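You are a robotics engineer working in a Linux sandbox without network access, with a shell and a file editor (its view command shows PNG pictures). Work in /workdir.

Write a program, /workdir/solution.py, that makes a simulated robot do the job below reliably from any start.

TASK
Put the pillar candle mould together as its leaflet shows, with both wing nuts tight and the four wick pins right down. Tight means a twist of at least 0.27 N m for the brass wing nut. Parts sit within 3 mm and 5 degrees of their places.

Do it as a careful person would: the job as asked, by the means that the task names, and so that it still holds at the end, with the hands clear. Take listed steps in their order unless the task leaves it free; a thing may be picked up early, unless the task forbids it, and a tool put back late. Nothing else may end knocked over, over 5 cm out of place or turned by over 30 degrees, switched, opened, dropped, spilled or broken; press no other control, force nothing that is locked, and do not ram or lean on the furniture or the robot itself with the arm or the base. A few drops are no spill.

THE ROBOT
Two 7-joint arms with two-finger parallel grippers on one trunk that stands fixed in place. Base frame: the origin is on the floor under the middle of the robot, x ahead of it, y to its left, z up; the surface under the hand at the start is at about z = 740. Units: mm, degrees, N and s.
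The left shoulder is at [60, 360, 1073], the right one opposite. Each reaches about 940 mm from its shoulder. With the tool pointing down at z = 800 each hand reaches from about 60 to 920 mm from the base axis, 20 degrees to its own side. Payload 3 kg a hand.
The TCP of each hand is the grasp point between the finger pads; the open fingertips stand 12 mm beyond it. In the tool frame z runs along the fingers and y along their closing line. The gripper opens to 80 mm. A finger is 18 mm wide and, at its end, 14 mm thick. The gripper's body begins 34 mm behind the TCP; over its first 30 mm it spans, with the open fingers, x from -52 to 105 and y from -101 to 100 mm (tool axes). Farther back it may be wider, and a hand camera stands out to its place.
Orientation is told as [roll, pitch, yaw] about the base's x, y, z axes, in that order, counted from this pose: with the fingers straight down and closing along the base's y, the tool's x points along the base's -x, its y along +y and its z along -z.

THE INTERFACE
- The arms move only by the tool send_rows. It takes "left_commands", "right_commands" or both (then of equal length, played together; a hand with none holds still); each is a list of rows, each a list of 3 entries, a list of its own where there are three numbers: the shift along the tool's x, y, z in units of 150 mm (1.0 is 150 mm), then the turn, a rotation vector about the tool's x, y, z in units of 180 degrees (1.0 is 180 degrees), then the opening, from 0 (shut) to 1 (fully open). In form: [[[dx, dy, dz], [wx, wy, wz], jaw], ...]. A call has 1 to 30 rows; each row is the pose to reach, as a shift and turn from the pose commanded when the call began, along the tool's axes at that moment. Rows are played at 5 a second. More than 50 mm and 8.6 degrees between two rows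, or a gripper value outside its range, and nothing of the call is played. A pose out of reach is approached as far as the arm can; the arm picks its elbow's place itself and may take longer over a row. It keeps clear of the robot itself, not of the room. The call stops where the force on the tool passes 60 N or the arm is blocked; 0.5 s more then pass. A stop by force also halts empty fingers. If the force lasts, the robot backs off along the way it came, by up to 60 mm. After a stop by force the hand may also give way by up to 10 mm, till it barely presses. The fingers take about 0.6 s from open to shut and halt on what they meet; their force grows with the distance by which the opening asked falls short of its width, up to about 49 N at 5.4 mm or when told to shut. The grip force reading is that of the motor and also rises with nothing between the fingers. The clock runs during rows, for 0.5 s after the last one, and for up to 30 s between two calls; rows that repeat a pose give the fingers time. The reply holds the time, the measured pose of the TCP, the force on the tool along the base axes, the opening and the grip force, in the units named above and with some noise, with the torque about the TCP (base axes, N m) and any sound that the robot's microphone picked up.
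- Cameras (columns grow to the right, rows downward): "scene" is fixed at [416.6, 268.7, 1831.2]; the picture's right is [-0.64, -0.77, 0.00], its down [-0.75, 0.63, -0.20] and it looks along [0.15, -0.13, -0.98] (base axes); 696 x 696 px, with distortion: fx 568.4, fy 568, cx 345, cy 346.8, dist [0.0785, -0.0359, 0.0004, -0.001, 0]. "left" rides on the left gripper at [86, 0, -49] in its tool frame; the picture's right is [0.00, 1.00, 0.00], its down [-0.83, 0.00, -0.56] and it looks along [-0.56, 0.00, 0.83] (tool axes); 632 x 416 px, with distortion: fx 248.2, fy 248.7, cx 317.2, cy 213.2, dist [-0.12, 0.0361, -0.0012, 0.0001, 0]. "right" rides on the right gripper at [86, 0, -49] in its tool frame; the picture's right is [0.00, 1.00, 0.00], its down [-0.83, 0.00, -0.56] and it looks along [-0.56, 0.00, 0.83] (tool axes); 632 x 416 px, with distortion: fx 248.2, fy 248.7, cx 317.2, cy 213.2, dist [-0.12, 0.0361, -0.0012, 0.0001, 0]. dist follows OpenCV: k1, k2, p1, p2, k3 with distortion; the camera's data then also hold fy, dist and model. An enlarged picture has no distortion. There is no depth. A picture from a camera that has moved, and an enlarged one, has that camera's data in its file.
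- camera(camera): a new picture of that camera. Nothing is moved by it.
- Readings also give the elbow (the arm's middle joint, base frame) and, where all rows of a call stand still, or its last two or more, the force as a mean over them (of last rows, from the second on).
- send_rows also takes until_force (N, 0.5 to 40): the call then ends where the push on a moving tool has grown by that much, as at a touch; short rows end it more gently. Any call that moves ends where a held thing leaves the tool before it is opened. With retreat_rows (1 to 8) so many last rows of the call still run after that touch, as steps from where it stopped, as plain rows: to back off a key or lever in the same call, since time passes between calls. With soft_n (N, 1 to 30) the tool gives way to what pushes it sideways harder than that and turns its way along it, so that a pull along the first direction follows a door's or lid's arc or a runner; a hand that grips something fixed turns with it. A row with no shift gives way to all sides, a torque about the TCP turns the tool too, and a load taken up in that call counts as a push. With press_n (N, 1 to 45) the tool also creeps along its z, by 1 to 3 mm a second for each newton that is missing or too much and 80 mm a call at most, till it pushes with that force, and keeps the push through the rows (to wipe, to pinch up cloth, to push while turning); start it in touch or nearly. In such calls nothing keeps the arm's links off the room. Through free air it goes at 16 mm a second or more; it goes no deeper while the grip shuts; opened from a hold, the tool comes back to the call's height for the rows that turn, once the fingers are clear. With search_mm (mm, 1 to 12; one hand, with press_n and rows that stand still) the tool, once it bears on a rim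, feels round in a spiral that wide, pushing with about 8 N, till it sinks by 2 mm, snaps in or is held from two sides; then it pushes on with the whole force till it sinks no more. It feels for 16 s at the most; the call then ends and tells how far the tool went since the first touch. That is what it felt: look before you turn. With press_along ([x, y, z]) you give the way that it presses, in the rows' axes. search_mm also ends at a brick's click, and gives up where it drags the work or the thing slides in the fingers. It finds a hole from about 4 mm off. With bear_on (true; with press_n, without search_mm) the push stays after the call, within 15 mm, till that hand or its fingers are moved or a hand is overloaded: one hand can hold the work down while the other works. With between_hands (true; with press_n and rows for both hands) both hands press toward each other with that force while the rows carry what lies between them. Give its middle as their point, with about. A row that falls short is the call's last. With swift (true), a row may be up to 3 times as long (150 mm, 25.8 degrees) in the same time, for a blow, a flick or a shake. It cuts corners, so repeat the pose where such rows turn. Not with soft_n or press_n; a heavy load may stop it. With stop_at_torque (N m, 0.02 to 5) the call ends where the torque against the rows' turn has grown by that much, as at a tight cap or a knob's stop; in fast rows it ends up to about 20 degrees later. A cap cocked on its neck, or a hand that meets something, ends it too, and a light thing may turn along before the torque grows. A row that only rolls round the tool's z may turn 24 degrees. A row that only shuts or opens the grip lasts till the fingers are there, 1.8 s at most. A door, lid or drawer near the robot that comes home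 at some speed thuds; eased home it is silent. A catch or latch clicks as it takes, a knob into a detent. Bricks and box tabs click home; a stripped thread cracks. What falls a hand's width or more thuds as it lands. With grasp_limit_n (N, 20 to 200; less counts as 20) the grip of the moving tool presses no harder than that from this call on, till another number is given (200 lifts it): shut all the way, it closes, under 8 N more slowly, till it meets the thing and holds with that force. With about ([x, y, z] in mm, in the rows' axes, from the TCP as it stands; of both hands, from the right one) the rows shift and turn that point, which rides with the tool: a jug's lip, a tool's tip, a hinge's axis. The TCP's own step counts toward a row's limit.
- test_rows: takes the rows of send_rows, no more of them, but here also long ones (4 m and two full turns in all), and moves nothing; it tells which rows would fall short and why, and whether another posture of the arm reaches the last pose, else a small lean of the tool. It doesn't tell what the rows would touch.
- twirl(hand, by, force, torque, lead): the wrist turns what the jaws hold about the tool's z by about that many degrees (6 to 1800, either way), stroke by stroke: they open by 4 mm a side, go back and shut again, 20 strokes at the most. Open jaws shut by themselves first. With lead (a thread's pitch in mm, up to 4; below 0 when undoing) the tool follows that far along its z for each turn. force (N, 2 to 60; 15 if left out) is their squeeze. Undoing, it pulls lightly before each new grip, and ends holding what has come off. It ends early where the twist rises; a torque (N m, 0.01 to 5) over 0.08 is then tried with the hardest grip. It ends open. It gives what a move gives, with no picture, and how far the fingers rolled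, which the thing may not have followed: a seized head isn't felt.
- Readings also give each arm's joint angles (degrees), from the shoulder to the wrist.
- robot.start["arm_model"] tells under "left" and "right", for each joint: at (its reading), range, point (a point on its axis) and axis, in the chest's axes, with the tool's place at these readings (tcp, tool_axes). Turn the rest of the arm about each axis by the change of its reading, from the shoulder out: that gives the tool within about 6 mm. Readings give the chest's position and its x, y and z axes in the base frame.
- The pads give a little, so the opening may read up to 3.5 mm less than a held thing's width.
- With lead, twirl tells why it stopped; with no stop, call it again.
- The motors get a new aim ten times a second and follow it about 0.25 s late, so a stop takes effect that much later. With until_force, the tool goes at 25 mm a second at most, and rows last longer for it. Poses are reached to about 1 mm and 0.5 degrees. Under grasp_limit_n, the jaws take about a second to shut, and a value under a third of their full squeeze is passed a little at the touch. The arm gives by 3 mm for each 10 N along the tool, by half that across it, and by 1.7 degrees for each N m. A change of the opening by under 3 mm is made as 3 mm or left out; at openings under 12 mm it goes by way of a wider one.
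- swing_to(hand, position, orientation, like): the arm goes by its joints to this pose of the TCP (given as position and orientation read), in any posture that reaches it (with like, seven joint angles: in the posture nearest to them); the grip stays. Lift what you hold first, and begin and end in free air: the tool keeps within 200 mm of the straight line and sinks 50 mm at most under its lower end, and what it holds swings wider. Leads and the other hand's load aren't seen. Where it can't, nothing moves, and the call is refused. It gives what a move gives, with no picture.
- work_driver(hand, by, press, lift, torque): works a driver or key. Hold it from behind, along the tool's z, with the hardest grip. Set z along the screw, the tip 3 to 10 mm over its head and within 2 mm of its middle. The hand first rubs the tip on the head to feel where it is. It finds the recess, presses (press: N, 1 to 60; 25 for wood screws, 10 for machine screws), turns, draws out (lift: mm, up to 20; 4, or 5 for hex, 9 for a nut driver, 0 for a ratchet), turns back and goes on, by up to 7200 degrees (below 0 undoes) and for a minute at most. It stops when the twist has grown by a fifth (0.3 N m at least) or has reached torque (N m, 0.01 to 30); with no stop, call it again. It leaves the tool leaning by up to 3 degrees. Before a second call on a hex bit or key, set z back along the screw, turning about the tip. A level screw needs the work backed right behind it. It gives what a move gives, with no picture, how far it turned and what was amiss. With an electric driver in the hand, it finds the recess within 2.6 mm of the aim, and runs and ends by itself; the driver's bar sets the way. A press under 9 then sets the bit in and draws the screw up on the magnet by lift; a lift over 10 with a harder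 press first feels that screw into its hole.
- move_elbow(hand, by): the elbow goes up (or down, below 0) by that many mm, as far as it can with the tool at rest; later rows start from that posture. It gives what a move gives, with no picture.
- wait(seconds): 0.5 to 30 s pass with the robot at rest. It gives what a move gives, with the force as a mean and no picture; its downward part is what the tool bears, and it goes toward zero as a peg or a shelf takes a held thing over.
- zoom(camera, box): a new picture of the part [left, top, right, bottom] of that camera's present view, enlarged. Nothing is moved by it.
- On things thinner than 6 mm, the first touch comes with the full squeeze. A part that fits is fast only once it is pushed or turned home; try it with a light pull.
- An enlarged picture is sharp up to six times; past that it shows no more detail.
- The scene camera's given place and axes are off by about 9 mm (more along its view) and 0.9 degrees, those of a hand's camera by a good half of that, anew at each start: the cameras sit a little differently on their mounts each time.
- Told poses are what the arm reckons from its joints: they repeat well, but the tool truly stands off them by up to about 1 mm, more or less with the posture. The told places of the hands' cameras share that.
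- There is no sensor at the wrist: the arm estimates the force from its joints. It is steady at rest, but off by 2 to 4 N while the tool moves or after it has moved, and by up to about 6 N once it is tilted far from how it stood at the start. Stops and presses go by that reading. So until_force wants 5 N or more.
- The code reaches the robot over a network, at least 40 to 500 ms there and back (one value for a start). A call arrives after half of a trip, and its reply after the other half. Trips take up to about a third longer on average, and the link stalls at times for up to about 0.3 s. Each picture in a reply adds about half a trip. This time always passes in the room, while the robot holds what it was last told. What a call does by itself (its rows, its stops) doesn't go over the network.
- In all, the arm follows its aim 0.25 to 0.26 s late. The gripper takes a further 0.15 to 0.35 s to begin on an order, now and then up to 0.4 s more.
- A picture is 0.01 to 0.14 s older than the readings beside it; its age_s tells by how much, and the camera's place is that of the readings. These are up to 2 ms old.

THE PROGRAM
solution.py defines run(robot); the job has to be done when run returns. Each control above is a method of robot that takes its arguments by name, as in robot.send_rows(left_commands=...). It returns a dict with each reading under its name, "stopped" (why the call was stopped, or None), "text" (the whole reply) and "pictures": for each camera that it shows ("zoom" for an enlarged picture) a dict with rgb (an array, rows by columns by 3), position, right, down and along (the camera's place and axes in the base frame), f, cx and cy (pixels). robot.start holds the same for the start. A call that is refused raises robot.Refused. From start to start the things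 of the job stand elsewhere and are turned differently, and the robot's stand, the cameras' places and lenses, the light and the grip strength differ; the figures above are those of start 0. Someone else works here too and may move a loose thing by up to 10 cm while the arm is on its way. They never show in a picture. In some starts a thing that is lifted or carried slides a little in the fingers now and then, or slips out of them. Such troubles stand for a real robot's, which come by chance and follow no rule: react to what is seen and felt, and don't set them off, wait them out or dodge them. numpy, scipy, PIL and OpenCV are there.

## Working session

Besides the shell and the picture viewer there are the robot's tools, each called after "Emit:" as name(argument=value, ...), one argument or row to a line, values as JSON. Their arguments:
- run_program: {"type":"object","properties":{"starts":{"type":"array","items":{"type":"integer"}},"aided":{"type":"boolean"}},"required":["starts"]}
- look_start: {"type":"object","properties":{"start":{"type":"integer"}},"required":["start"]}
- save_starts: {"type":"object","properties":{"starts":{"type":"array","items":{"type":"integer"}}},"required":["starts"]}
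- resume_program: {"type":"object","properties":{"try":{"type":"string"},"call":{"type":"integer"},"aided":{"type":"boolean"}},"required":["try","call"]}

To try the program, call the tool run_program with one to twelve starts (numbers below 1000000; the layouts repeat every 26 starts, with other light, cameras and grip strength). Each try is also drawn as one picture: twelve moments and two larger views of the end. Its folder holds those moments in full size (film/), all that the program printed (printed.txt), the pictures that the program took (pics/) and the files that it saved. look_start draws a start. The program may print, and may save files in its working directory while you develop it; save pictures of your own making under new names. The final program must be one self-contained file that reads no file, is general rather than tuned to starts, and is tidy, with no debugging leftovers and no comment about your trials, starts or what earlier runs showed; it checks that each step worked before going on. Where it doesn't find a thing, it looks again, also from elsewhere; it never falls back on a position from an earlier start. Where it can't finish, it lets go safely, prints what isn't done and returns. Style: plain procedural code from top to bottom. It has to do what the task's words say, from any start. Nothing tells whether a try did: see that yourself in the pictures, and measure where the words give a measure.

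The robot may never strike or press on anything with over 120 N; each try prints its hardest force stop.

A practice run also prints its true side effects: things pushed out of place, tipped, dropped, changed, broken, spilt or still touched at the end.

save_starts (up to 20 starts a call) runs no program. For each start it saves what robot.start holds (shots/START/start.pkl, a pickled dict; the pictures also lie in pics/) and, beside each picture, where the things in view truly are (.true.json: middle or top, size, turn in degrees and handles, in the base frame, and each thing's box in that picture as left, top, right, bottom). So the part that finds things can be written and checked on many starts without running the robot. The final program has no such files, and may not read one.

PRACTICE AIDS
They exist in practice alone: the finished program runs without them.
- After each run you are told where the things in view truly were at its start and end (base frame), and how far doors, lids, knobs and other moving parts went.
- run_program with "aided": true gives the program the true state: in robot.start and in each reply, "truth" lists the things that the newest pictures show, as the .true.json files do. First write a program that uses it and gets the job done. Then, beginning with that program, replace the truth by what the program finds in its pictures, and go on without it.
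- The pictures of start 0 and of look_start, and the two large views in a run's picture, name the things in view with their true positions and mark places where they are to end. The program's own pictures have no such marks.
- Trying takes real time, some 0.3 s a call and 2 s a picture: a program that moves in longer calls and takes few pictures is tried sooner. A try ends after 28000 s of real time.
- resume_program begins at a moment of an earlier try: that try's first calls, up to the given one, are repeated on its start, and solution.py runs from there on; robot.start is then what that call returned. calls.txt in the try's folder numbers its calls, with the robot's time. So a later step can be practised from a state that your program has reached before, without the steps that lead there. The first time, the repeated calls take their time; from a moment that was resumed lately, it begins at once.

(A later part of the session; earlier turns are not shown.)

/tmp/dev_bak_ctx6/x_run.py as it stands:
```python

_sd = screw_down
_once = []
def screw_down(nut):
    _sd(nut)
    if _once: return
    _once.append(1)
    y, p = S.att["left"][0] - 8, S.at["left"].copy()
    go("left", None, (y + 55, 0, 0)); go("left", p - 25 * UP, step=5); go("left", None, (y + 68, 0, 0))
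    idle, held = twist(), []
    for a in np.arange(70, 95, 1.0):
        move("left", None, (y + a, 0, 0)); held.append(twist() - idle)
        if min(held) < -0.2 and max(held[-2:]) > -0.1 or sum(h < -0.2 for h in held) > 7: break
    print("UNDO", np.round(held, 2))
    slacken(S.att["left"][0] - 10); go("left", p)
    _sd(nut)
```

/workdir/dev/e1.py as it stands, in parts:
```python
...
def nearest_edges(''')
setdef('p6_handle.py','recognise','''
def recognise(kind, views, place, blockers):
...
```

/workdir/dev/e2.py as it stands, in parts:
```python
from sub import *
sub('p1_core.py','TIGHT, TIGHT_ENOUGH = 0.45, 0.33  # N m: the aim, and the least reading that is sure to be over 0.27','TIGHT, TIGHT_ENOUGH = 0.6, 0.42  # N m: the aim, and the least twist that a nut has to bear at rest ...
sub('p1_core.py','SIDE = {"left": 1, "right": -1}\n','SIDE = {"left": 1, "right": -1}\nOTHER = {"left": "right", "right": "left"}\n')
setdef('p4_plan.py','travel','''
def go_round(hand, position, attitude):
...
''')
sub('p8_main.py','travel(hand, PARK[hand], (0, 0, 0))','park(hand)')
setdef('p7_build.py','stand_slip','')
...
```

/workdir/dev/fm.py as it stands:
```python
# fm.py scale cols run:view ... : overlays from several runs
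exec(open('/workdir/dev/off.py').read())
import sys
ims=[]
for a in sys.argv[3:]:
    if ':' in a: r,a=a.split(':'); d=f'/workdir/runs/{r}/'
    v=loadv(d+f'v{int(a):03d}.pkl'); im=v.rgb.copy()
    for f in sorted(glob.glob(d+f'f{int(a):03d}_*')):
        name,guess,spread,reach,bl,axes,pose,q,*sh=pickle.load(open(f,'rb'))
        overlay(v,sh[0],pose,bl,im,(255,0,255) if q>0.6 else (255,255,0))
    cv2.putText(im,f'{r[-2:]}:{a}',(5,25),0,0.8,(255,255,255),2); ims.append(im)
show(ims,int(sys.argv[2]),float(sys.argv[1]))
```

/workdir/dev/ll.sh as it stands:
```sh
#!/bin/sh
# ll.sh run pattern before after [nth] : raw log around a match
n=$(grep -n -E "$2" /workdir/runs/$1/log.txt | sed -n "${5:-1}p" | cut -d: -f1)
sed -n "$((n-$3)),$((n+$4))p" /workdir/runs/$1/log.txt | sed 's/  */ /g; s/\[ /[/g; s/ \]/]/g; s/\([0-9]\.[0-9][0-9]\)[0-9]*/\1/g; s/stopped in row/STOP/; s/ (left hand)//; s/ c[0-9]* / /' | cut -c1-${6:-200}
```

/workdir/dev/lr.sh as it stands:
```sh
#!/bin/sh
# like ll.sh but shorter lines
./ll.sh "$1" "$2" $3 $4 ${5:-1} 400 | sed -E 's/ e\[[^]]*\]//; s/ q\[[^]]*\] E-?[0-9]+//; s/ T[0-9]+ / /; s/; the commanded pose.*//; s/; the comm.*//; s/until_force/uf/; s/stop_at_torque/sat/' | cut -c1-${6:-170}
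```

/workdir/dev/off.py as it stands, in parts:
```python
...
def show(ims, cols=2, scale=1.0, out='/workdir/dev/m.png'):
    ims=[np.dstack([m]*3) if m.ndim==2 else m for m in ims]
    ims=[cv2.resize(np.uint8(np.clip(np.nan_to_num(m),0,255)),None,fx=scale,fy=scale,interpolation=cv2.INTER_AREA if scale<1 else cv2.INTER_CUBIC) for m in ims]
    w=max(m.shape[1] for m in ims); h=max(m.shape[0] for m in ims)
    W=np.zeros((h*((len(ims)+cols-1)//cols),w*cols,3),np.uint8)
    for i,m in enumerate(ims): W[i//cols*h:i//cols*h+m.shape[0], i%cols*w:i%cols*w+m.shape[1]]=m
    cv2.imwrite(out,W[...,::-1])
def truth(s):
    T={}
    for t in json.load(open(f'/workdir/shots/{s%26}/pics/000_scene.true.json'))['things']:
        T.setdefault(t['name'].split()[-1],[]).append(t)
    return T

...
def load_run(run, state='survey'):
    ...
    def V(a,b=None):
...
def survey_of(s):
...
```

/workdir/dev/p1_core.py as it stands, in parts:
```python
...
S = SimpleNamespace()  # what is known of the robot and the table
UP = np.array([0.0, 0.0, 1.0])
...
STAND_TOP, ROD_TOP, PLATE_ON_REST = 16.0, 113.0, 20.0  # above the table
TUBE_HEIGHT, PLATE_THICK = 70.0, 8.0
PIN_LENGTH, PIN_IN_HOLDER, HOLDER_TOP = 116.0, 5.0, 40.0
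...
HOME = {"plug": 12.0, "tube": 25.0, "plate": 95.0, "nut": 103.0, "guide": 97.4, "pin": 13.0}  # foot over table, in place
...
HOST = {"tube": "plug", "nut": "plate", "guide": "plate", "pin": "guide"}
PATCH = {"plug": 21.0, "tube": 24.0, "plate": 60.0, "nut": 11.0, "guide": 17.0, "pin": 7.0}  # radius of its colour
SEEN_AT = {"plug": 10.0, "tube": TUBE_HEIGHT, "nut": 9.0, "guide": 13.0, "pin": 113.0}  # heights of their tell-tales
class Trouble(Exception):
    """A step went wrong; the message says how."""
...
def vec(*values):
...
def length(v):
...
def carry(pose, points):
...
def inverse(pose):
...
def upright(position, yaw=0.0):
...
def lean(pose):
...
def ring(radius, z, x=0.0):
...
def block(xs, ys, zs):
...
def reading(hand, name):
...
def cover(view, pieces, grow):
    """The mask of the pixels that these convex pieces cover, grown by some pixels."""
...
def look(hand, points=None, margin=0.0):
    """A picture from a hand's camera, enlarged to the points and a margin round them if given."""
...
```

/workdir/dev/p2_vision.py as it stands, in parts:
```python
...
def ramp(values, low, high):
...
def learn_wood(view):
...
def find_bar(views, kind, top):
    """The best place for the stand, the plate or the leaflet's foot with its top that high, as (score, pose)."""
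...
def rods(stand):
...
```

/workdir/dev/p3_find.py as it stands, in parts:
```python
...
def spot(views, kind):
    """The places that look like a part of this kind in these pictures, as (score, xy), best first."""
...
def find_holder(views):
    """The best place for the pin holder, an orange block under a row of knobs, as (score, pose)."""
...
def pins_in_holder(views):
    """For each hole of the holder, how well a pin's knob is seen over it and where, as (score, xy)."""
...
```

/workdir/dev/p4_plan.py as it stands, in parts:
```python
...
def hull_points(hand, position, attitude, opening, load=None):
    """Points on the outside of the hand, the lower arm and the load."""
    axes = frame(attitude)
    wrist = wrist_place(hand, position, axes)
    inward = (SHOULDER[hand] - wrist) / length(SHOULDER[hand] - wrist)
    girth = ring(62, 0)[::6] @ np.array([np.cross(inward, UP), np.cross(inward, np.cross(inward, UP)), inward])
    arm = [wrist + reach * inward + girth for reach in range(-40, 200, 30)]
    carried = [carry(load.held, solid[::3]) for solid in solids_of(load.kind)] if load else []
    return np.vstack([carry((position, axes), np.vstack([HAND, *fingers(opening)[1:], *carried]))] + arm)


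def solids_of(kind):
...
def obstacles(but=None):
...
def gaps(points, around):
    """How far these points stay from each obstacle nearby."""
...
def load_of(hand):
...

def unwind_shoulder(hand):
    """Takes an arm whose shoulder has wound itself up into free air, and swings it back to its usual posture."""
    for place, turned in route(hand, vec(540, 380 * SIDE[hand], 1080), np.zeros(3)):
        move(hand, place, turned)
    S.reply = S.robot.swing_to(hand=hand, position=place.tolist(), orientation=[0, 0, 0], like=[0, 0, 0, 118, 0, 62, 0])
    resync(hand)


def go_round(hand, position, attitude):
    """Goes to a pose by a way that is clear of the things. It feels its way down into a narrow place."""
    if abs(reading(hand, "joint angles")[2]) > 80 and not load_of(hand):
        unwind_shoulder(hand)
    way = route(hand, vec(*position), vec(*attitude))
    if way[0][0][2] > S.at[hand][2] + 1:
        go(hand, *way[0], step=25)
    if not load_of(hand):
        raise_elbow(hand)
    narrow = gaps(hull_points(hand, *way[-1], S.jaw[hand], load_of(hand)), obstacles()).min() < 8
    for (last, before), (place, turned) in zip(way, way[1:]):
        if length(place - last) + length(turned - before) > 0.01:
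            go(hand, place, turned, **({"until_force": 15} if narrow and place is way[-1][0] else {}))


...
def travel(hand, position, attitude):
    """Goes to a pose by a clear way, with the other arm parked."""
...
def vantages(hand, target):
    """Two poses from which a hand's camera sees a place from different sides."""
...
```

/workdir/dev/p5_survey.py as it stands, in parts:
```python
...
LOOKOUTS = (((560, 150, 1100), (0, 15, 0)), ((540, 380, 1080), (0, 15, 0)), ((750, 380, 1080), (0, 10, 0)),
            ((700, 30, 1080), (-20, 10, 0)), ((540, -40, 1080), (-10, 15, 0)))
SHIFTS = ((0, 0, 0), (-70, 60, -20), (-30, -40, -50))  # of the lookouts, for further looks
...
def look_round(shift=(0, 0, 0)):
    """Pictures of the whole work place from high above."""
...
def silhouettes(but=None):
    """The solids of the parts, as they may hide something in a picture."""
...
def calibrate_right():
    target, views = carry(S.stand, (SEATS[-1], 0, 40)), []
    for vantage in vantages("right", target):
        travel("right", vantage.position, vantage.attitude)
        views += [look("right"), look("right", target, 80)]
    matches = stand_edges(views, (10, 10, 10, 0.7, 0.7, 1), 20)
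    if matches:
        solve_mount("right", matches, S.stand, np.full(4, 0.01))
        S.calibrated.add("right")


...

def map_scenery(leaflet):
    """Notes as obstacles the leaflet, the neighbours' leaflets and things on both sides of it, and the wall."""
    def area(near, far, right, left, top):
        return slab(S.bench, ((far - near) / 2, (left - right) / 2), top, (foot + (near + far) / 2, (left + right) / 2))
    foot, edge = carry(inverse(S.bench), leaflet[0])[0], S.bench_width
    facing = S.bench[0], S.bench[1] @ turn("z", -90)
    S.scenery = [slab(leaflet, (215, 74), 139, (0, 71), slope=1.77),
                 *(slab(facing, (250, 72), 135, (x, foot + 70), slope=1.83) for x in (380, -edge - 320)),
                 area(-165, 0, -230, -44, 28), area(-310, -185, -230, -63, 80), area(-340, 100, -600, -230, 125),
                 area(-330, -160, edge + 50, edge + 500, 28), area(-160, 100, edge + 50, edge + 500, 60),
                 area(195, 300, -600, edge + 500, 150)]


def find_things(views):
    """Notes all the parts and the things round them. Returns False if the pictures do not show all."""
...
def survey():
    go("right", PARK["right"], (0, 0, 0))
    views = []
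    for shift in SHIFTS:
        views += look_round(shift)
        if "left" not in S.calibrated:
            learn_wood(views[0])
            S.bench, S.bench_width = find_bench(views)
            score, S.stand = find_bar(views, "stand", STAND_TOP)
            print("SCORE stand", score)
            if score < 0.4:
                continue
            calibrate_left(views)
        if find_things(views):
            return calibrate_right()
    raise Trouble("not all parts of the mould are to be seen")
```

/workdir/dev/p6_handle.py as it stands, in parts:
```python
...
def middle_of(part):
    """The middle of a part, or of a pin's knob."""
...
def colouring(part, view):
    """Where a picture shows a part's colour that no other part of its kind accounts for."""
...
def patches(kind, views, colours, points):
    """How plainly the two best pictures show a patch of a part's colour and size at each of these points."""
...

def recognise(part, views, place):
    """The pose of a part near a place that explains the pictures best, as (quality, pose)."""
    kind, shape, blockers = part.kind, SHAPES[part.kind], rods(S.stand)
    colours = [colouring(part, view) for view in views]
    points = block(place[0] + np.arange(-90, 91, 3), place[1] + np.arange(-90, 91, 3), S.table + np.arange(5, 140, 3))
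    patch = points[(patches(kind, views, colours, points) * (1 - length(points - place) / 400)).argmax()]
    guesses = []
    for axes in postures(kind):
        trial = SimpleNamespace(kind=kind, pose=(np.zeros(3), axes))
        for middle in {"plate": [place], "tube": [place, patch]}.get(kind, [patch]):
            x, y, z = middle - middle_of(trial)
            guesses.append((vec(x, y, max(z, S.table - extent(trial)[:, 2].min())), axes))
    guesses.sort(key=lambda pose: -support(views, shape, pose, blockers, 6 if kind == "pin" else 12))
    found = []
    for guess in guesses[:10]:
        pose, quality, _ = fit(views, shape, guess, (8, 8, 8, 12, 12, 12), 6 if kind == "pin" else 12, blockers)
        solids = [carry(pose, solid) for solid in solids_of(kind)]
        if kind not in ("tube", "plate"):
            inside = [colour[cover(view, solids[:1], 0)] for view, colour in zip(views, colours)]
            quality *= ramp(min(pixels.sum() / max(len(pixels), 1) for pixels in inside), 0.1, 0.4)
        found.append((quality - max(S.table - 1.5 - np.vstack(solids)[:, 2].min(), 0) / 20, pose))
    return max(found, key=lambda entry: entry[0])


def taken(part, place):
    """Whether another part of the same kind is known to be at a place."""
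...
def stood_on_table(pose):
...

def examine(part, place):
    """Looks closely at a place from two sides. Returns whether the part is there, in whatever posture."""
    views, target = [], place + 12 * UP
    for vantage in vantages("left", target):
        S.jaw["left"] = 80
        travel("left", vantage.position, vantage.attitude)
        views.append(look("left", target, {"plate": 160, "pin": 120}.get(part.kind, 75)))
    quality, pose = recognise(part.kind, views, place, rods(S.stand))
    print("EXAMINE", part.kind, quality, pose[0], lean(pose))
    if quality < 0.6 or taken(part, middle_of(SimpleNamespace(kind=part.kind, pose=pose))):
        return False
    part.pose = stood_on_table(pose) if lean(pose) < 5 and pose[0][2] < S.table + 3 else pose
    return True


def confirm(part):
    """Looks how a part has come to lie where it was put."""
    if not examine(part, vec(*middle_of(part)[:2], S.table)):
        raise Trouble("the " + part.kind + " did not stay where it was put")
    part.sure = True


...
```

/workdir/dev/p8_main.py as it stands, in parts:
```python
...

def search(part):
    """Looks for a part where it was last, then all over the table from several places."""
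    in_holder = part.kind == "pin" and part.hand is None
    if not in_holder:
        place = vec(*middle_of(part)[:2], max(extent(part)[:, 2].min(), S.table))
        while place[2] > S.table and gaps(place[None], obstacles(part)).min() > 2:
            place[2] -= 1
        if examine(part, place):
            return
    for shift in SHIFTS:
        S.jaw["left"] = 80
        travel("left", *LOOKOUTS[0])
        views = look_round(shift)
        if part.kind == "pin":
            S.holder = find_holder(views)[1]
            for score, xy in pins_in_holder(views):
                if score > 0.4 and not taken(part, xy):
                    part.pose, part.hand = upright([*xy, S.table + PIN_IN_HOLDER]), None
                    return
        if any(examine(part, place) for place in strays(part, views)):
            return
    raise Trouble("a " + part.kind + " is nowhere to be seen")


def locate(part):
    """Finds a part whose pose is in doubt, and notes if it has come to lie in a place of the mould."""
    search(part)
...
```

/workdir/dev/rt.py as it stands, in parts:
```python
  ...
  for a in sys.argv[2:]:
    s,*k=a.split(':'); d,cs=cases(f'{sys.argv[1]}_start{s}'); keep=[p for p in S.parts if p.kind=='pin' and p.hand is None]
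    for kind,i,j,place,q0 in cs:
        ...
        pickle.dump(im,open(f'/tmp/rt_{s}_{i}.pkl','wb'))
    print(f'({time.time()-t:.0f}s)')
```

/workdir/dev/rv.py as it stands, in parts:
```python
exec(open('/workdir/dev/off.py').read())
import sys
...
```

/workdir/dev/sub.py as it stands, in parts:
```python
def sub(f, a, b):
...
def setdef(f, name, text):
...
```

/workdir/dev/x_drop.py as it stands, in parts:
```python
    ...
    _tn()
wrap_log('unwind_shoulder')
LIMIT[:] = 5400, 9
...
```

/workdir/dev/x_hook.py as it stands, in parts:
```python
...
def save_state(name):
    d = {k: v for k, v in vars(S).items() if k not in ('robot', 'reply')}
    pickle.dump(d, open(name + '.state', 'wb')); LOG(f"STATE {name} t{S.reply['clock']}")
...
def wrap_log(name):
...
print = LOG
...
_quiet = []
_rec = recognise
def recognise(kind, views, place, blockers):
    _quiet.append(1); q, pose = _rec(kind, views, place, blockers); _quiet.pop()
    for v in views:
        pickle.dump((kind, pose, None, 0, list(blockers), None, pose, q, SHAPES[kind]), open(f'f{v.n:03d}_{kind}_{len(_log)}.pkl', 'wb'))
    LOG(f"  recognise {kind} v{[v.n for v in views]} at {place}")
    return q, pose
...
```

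View /workdir/dev/m.png

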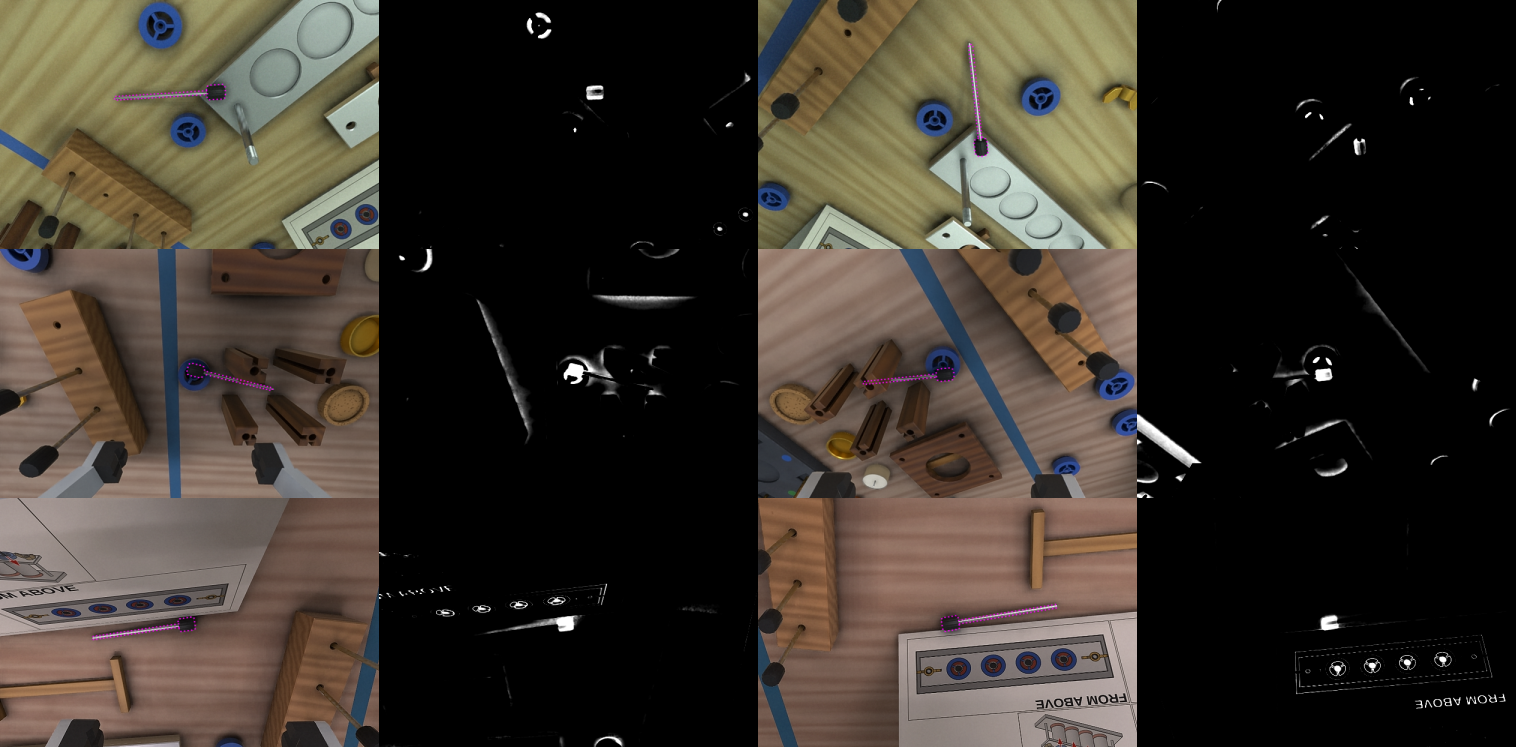

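```bash
cd /workdir/dev; python3 - <<'EOF'
from sub import *
sub('p6_handle.py','for pixels in inside), 0.1, 0.4)','for pixels in inside), 0.05, 0.25)')
setdef('p6_handle.py','examine','''
def examine(part, place):
    """Looks closely at a place from two sides. Returns whether the part is near it, in whatever posture."""
    for _ in range(2):
        views = []
        for vantage in vantages("left", place) or vantages("right", place):
            S.jaw[vantage.hand] = 80
            travel(vantage.hand, vantage.position, vantage.attitude)
            views.append(look(vantage.hand, place, {"plate": 160, "pin": 120}.get(part.kind, 85)))
        quality, pose = recognise(part, views, place) if views else (0, part.pose)
        aimed, place = place, middle_of(SimpleNamespace(kind=part.kind, pose=pose))
        print("EXAMINE", part.kind, quality, place, lean(pose))
        if quality > 0.8 or quality < 0.5 or length(place - aimed) < 25:
            break
    if quality < 0.6 or taken(part, place):
        return False
    part.pose = stood_on_table(pose) if lean(pose) < 5 and pose[0][2] < S.table + 4 else pose
    return True
''')
sub('p6_handle.py','if not examine(part, vec(*middle_of(part)[:2], S.table)):','if not examine(part, vec(*middle_of(part)[:2], S.table + PATCH[part.kind])):')
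sub('p1_core.py','"plate": 60.0, "nut": 11.0','"plate": 10.0, "nut": 11.0')
sub('p5_survey.py','''    if matches:
''','''    learn_wood(views[0])
    if matches:
''')
sub('p5_survey.py','''    map_scenery(leaflet)
''','''    map_scenery(leaflet)
    S.first_views = [(np.log(view.soft + 12), cover(view, silhouettes(), 4)) for view in views[:len(LOOKOUTS)]]
''')
setdef('p8_main.py','strays','''
def changed(view, before, parts_before):
    """Where a picture differs from the first one from that lookout, or where a part lay then."""
    tone, near = np.log(view.soft + 12), np.ones((5, 5))
    excess = np.maximum(tone - cv2.dilate(before, near), cv2.erode(before, near) - tone).max(2)
    return np.maximum(cv2.dilate(ramp(excess, 0.1, 0.2), near), parts_before)


def strays(part, views, compare):
    """The places that look like a lost part, the likeliest first. With compare, only where something has changed."""
    if part.kind == "plate":
        return [find_bar(views, "plate", top)[1][0] + 4 * UP for top in (PLATE_ON_REST, HOME["nut"])]
    colours = [colouring(part, view) * (changed(view, *first) if compare else 1) for view, first in zip(views, S.first_views)]
    points = block(np.arange(200, 1000, 4), np.arange(-400, 700, 4), S.table + np.arange(8, 130, 8))
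    points = points[abs(carry(inverse(S.bench), points)[:, 1] - S.bench_width / 2 + 90) < S.bench_width / 2 + 100]
    scores = patches(part.kind, views, colours, points) * (1 - length(points - part.pose[0]) / 1500)
    scores *= 1 - (points[:, 2] - S.table) / 600
    places = [vec(*xy, S.table + TUBE_HEIGHT / 2) for score, xy in spot(views, "tube")
              if part.kind == "tube" and score > 0.3 and not taken(part, xy)]
    while scores.max() > 0.12 and len(places) < 6:
        places.append(points[scores.argmax()])
        print("STRAY", places[-1], scores.max())
        scores[length((points - places[-1]) * (1, 1, 0.4)) < 50] = 0
    return places
''')
setdef('p8_main.py','search','''
def search(part):
    """Looks for a part under where it was last, then all over the table from several places."""
    tried = []
    if part.kind != "pin" or part.hand:
        place = middle_of(part)
        while place[2] > S.table + PATCH[part.kind] and gaps(place[None], obstacles(part)).min() > PATCH[part.kind] / 2:
            place[2] -= 1
        if examine(part, place):
            return
    for shift in SHIFTS:
        S.jaw["left"] = 80
        travel("left", *LOOKOUTS[0])
        views = look_round(shift)
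        if part.kind == "pin":
            S.holder = find_holder(views)[1]
            for score, xy in pins_in_holder(views):
                if score > 0.4 and not taken(part, xy):
                    part.pose, part.hand = upright([*xy, S.table + PIN_IN_HOLDER]), None
                    return
        fresh = [place for place in strays(part, views, not any(shift)) if all(length(place - old) > 30 for old in tried)]
        tried += fresh[:3]
        if any(examine(part, place) for place in fresh[:3]):
            return
    raise Trouble("a " + part.kind + " is nowhere to be seen")
''')
sub('x_hook.py','''def recognise(kind, views, place, blockers):
    _quiet.append(1); q, pose = _rec(kind, views, place, blockers); _quiet.pop()''','''def recognise(part, views, place):
    kind, blockers = part.kind, rods(S.stand)
    _quiet.append(1); q, pose = _rec(part, views, place); _quiet.pop()''')
sub('x_hook.py',"if k not in ('robot', 'reply')}","if k not in ('robot', 'reply') and (k != 'first_views' or name in ('end', 'plug'))}")
EOF
cat > st.py <<'EOF'
# st.py run start:view:kind ... : strays on a logged look_round
exec(open('/workdir/dev/off.py').read())
import sys,time
ims=[]; _p=print
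for a in sys.argv[2:]:
    s,i,kind=a.split(':'); V=load_run(f'{sys.argv[1]}_start{s}','end'); F=V(0,4); S.parts=[]; print=lambda *a:None; find_things(F)
    W=V(int(i),int(i)+4); part=SimpleNamespace(kind=kind,pose=S.stand); S.parts=[p for p in S.parts if p.kind!=kind or any(sc>0.3 and length(xy-p.pose[0][:2])<8 for sc,xy in spot(W,kind))]
    for p in S.parts: p.sure=True
    _p(a,end=' '); print=lambda _,p,s:_p(f'{(p-S.table*UP).astype(int)}{s:.2f}'.replace('  ',' '),end=' '); t=time.time(); pl=strays(part,W,True); _p(f'{time.time()-t:.0f}s')
    ims+=[W[0].rgb,np.dstack([changed(W[0],*S.first_views[0])*120]*2+[colouring(part,W[0])*255])]
show(ims,4,0.6)
EOF
python3 st.py 042 3:213:pin 5:28:pin 10:52:pin 11:117:pin 14:50:pin 5:140:tube 14:85:tube 13:44:nut 11:224:plug 5:75:guide
cat > /tmp/k.py <<'EOF'
exec(open('/workdir/dev/off.py').read())
for s in (1,2,3,4,5,6,7,8,9,10,11,12,13,14,15,26):
    V=survey_of(s); sc,S.holder=find_holder(V); T=np.array([t['middle'][:2] for t in truth(s)['pin']]); P=pins_in_holder(V)
    print(s,round(sc,2),round(min(a for a,_ in P),2),round(max(min(length(t-xy) for _,xy in P) for t in T),1),end=' | ')
EOF
python3 /tmp/k.py
```

```text
3:213:pin [504 -36  8]0.72 [928 388 64]0.67 [796 448 72]0.64 [836 488 24]0.51 [892 352 96]0.50 [792 196 16]0.46 2s
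5:28:pin [588 116 16]0.72 [480 332 72]0.55 [788 532 96]0.48 [704 420  8]0.48 [688 616 64]0.43 [692 360 72]0.39 2s
10:52:pin [ 616 -252  16]0.70 [432 304 24]0.66 [760 312 72]0.56 [540 504 24]0.48 [716 504  8]0.41 [524 408 24]0.36 2s
11:117:pin [700 -72 56]0.72 [756 348 72]0.68 [592 428 64]0.57 [808 488 72]0.51 [828 536 40]0.48 [612 488 80]0.44 2s
14:50:pin [844  4  8]0.80 [780 376 80]0.65 [936 440 80]0.65 [640 420 64]0.54 [984 460 48]0.51 [824 404 40]0.49 2s
5:140:tube [712 208  8]0.89 [712 444  8]0.77 [692 400 56]0.69 [676 184 72]0.66 [676 236 64]0.64 [764 376 32]0.60 2s
14:85:tube [384 124 16]0.70 [968 472 56]0.66 [ 488 -156  8]0.65 [996 512 24]0.63 [932 432 88]0.63 [428 72  8]0.58 2s
13:44:nut [568 16 16]0.90 [ 708 -104  8]0.71 [664 -16 80]0.68 [ 624 -112  8]0.67 [ 760 -108  8]0.65 [668 44 128]0.61 2s
11:224:plug [780 352 64]0.88 [800 400 32]0.82 [748 316 112]0.73 [824 344  8]0.57 [832 440  8]0.55 [724 360 128]0.36 2s
5:75:guide [608 20  8]0.95 [612 68 56]0.45 [628 112 104]0.40 [576 100 96]0.39 [576  8 104]0.38 [624 28 128]0.24 2sTraceback (most recent call last):
  File "/tmp/k.py", line 3, in <module>
    V=survey_of(s); sc,S.holder=find_holder(V); T=np.array([t['middle'][:2] for t in truth(s)['pin']]); P=pins_in_holder(V)
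                                                            ~^^^^^^^^^^
KeyError: 'middle'
```

View /workdir/dev/m.png

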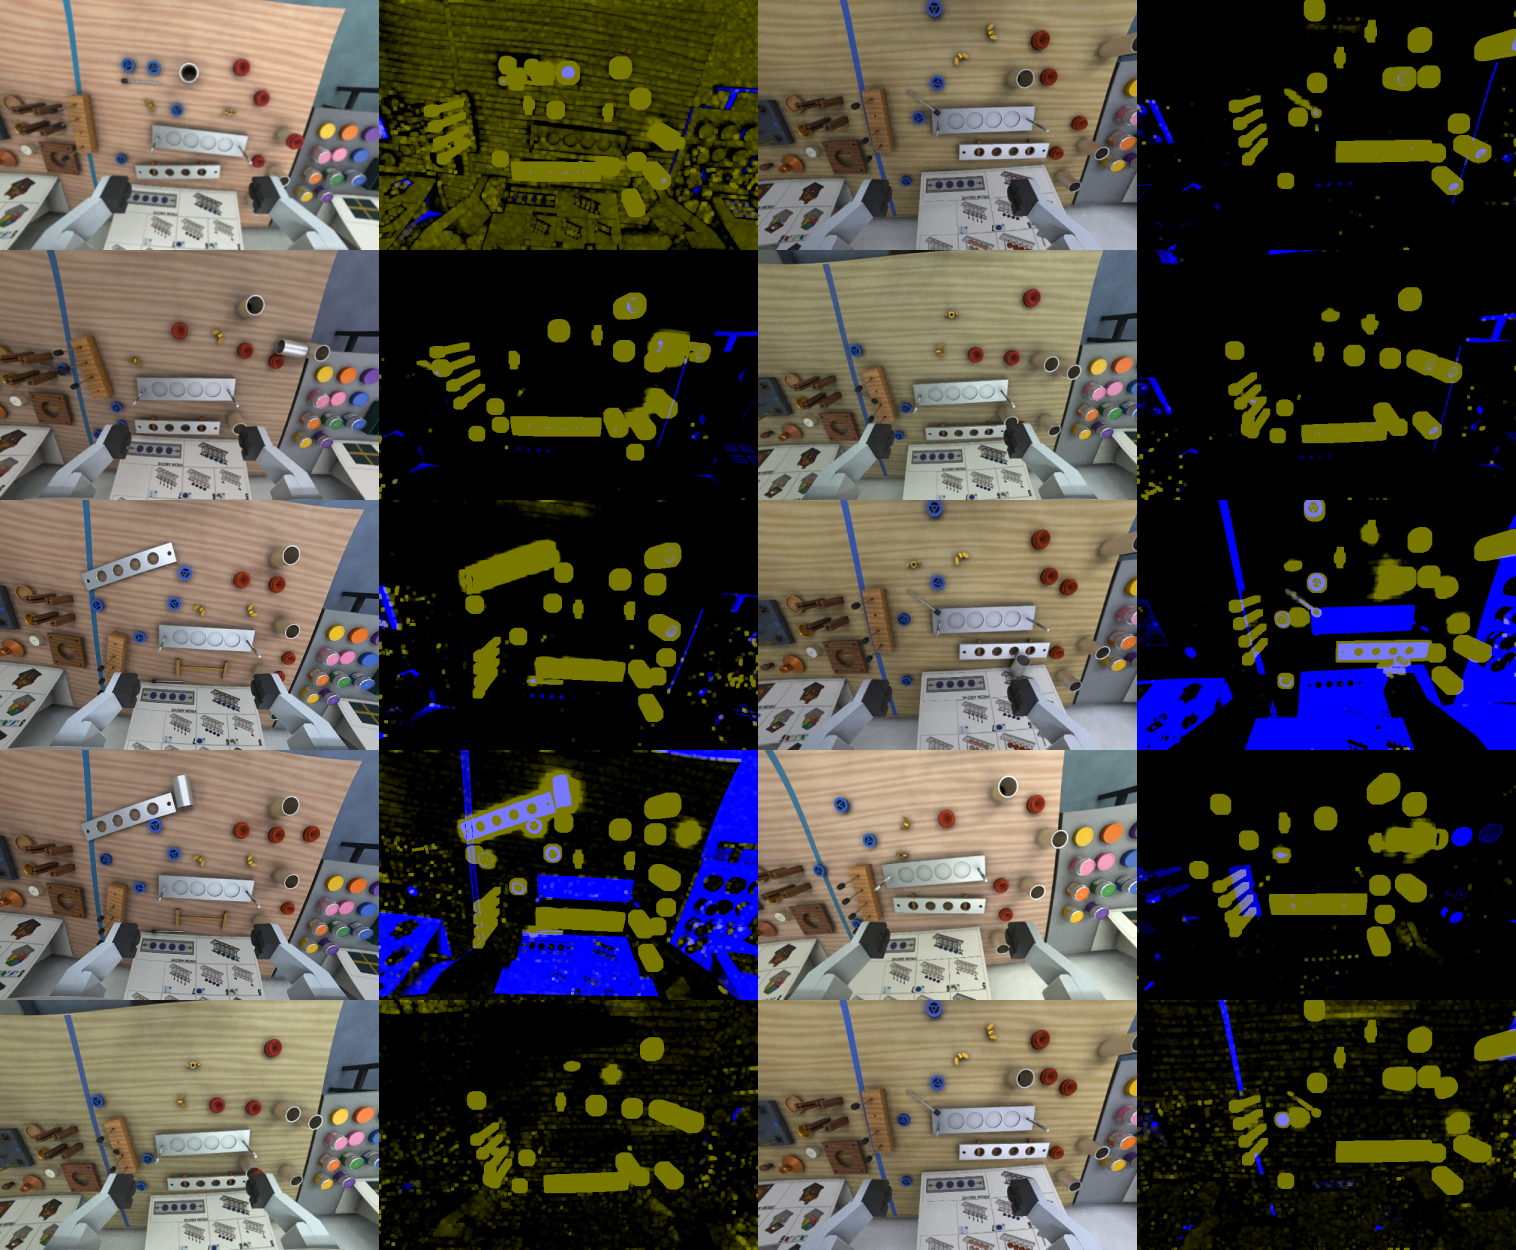

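```bash
cd /workdir/dev; python3 - <<'EOF'
from sub import *
sub('p5_survey.py','''    S.first_views = [(np.log(view.soft + 12), cover(view, silhouettes(), 4)) for view in views[:len(LOOKOUTS)]]
''','''    S.laid_out, S.first_tones = found, [np.log(view.soft + 12) for view in views[:len(LOOKOUTS)]]
''')
setdef('p8_main.py','changed','''
def changed(kind, view, before):
    """Where a picture differs from the first one from that lookout, or where a part of this kind lay then."""
    tone, near = np.log(view.soft + 12), np.ones((5, 5))
    tone -= np.median(tone - before, axis=(0, 1))
    excess = np.maximum(tone - cv2.dilate(before, near), cv2.erode(before, near) - tone).max(2)
    alike = [carry(pose, solid) for other, pose in S.laid_out if other == kind for solid in solids_of(kind)]
    return np.maximum(cv2.dilate(ramp(excess, 0.1, 0.2), near), cover(view, alike, 4))
''')
sub('p8_main.py','''    colours = [colouring(part, view) * (changed(view, *first) if compare else 1) for view, first in zip(views, S.first_views)]
''','''    colours = [colouring(part, view) * (changed(part.kind, view, before) if compare else 1)
               for view, before in zip(views, S.first_tones)]
''')
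sub('x_hook.py',"first_views","first_tones")
sub('p4_plan.py','''    girth = ring(62, 0)[::6] @ np.array([np.cross(inward, UP), np.cross(inward, np.cross(inward, UP)), inward])
    arm = [wrist + reach * inward + girth for reach in range(-40, 200, 30)]''','''    level = np.cross(inward, UP) / length(inward[:2])
    underside = ring(62, 0)[:31:2] @ np.array([level, np.cross(inward, level), inward])
    arm = [wrist + reach * inward + underside for reach in range(-50, 200, 14)]''')
sub('p4_plan.py','''    if abs(reading(hand, "joint angles")[2]) > 80 and not load_of(hand):
        unwind_shoulder(hand)''','''    shoulder, elbow = reading(hand, "joint angles")[2:4]
    if (abs(shoulder) > 80 or elbow < 24) and not load_of(hand):
        unwind(hand)''')
sub('p4_plan.py','''def unwind_shoulder(hand):
    """Takes an arm whose shoulder has wound itself up into free air, and swings it back to its usual posture."""''','''def unwind(hand):
    """Takes an arm that is wound up or overstretched into free air, and swings it back to its usual posture."""''')
sub('x_hook.py',"wrap_log('unwind_shoulder')","wrap_log('unwind')")
EOF
sed -i "s/t\['middle'\]/t.get('middle',t.get('top'))/" /tmp/k.py; python3 -c "
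exec(open('off.py').read()); print(truth(1)['pin'][0])"
for s in 3 14; do grep -c "Setback.*force on the tool ch" /workdir/runs/042_start$s/log.txt; done; ./lr.sh 042_start3 "Setback.*force on the tool ch" 6 0 1 150;  ./lr.sh 042_start14 "Setback.*force on the tool ch" 5 0 1 150; ./lr.sh 042_start14 "Setback.*force on the tool ch" 5 0 2 150;  ./lr.sh 042_start3 "Setback: stopped in row 3" 9 0 1 150
```

```text
{'name': 'wick pin', 'centre': [595.0, -163.0, 802.0], 'size': [14.0, 14.0, 116.0], 'yaw': -87.0, 'tilt': 1, 'foot_top_z': [744.0, 860.0], 'box': [460, 230, 469, 251]}
3
2
pick tube@[659.39 439.04 730.9] namespace(hand='left', position=array([6
 l 3r p[480.2 500.1 858.8] a[-26.6 -0.5 -0.1] F[1.8 -1.1 -1.1] Tz-0.18 o57.1 g0.0 t416.7 
 l 6r p[659.6 439. 859.] a[-27.4 0.1 0.2] F[0.8 -0.3 -1.5] Tz-0.06 o57.1 g0.1 t418.8 
 fit tube v61 q0.84 n153 d[0.58 0.17 0.12] r[-0.07 -0.04 -1.3]
 l 2r p[659.5 439.2 814.2] a[-27.5 0. 0.] F[0. -2. -0.3] Tz-0.03 o57.1 g0.2 t420.2 
 l 5r p[660. 439.4 812.3] a[-27.5 0. 0.] F[0.5 -0.4 0.5] Tz-0.02 o57.0 g0.0 t421.5 {'uf': 10} STOP 2: the force on the tool changed by as much as w 
Setback: the arm stopped on its way: STOP 2: the force on the tool changed by as much as was asked
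 l 7r p[576.6 -23.9 909.5] a[51.8 44.9 0.4] F[0.9 0.5 2.1] Tz-0.2 o56.1 g0.0 t685.8 
 l 3r p[575.7 -24.7 824.4] a[51.7 45. 0.2] F[-1. 0.9 2.9] Tz-0.03 o56.1 g0.0 t687.0 
 fit tube v96 q0.63 n109 d[0.57 0.31 -0.07] r[-0.06 0.02 -0.07]
 l 2r p[576.6 -23.8 824.5] a[51.8 44.9 0.2] F[-2.5 -0.5 2.7] Tz0.04 o56.1 g0.1 t688.2 
 l 10r p[577.4 -23.9 780.] a[51.5 43.8 0.8] F[-1.3 -0.3 1.7] Tz-0.09 o56.1 g0.1 t691.1 {'uf': 10} STOP 8: the force on the tool changed by as much as 
Setback: the arm stopped on its way: STOP 8: the force on the tool changed by as much as was asked
 l 13r p[525.2 8.3 907.2] a[-112.8 -0.1 0.] F[2.4 1.8 3.8] Tz-0.05 o51.9 g0.0 t1142.0 
 l 3r p[525.9 8.8 817.8] a[-112.9 0. 0.] F[2.5 -0.3 2.1] Tz-0.08 o51.9 g0.1 t1143.2 
 fit nut v165 q0.95 n72 d[0.14 -0.04 -0.05] r[0. 0.01 0.05]
 l 3r p[526.3 7.9 772.8] a[-112.9 0. 0.] F[0.2 -0.4 1.2] Tz-0.08 o51.9 g0.1 t1144.6 
 l 5r p[527.4 7.9 759.1] a[-112.9 0. 0.2] F[0.7 -0.4 6.3] Tz-0.09 o51.9 g0.1 t1146.2 {'uf': 10} STOP 4: the force on the tool changed by as much as w 
Setback: the arm stopped on its way: STOP 4: the force on the tool changed by as much as was askedTraceback (most recent call last):
  File "<stdin>", line 30, in <module>
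  File "/workdir/dev/sub.py", line 2, in sub
    f='/workdir/dev/'+f; s=open(f).read(); assert s.count(a)==1, (f,a,s.count(a)); open(f,'w').write(s.replace(a,b))
                                                  ^^^^^^^^^^^^^
AssertionError: ('/workdir/dev/x_hook.py', "wrap_log('unwind_shoulder')", 0)
sed: invalid option -- '9'
Usage: sed [OPTION]... {script-only-if-no-other-script} [input-file]...

  -n, --quiet, --silent
                 suppress automatic printing of pattern space
      --debug
                 annotate program execution
  -e script, --expression=script
                 add the script to the commands to be executed
  -f script-file, --file=script-file
                 add the contents of script-file to the commands to be executed
  --follow-symlinks
                 follow symlinks when processing in place
  -i[SUFFIX], --in-place[=SUFFIX]
                 edit files in place (makes backup if SUFFIX supplied)
  -l N, --line-length=N
                 specify the desired line-wrap length for the 'l' command
  --posix
                 disable all GNU extensions.
  -E, -r, --regexp-extended
                 use extended regular expressions in the script
                 (for portability use POSIX -E).
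  -s, --separate
                 consider files as separate rather than as a single,
                 continuous long stream.
      --sandbox
                 operate in sandbox mode (disable e/r/w commands).
  -u, --unbuffered
                 load minimal amounts of data from the input files and flush
                 the output buffers more often
  -z, --null-data
                 separate lines by NUL characters
      --help     display this help and exit
      --version  output version information and exit

If no -e, --expression, -f, or --file option is given, then the first
non-option argument is taken as the sed script to interpret.  All
remaining arguments are names of input files; if no input files are
specified, then the standard input is read.

GNU sed home page: <https://www.gnu.org/software/sed/>.
General help using GNU software: <https://www.gnu.org/gethelp/>.
```

```bash
cd /workdir/dev; sed -i "s/wrap_log('unwind_shoulder')/wrap_log('unwind')/" x_run.py; sed -i "s/t.get('middle',t.get('top'))/t['centre']/" /tmp/k.py; python3 /tmp/k.py; echo; n=$(grep -n "passed" /workdir/runs/042_start3/log.txt | head -1 | cut -d: -f1); ./ll.sh 042_start3 "force on the tool pass" 8 0 1 200 | sed -E 's/ e\[[^]]*\]//; s/ Tz[^ ]*//'; ./lr.sh 042_start3 "Setback.*force on the tool ch" 4 0 3 150; python3 fm.py 0.62 4 042_start14:96 165 042_start3:232 233
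```

```text
1 1.21 0.95 2.3 | 2 1.24 0.65 3.1 | 3 1.2 0.66 1.8 | 4 0.95 0.38 3.9 | 5 1.18 0.74 1.5 | 6 1.02 0.64 2.7 | 7 1.08 0.0 2.0 | 8 1.16 0.0 3.4 | 9 1.16 0.63 1.6 | 10 1.21 0.92 1.8 | 11 1.19 0.9 2.3 | 12 1.23 0.87 1.6 | 13 1.3 0.97 3.6 | 14 1.22 0.95 2.8 | 15 1.1 0.0 4.1 | 26 1.3 0.98 3.9 | 
EXAMINE pin 0.91 [522.02 393.54 733.98] 87.57
pick pin@[522.02 393.54 733.98] namespace(hand='left', position=array([6
 l 2r p[629.4 412.4 862.5] a[79.9 0.1 0.] F[0.5 -0.2 -0.4] o26.1 g0.0 q[24 25 -29 122 20 37 60] E-64 t1488.6 T965 
 l 2r p[629.4 412.5 863.9] a[79.9 0.1 0.] F[0.6 -0.4 -0.6] o26.1 g0.2 q[24 25 -29 122 20 37 60] E-63 t1489.7 T965 
 l 10r p[634.7 411.9 863.2] a[9.3 0.1 0.2] F[1. -0.9 -0.8] o26.1 g0.0 q[11 23 -16 121 11 36 -3] E-34 t1492.4 T966 
 l 7r p[634.1 412.9 863.1] a[9.4 45. -0.1] F[1.9 0.2 -2.7] o26.1 g0.0 q[3 50 -13 73 10 102 -2] E-24 t1494.5 T967 
 l 3r p[635.1 412.5 818.] a[9.4 44.7 -0.1] F[1.4 -1.6 1.4] o26.1 g0.1 q[2 54 -12 72 10 98 -2] E-25 t1495.8 T968 
 fit pin v233 q0.64 n69 d[0.74 -0.21 -0.] r[-0.3 1.36 0.42]
 l 3r p[643.5 412.1 808.1] a[11.4 41.8 -2.1] F[1.5 -1.5 4.7] o26.1 g0.6 q[3 55 -12 73 10 94 0] E-27 t1497.4 T970 STOP 3: the force on the tool passed its limit at 73 
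 l 2r p[486.3 381.5 815.7] a[-65.8 14.8 -0.1] F[0.8 -1.1 0.7] Tz-0.1 o51.6 g0.0 t1800.8 
 fit nut v270 q0.92 n69 d[-0.22 -0.31 -0.09] r[-0.03 -0.01 0.03]
 l 2r p[486.7 380.4 815.9] a[-65.8 14.8 -0.1] F[0.6 -0.3 0.1] Tz-0.07 o51.6 g0.0 t1802.2 
 l 10r p[486.1 381.5 746.5] a[-65.8 14.8 -0.1] F[-0.2 -0.5 0.8] Tz0.03 o51.5 g0.0 t1806.0 {'uf': 10} STOP 10: the force on the tool changed by as much
Setback: the arm stopped on its way: STOP 10: the force on the tool changed by as much as was asked
```

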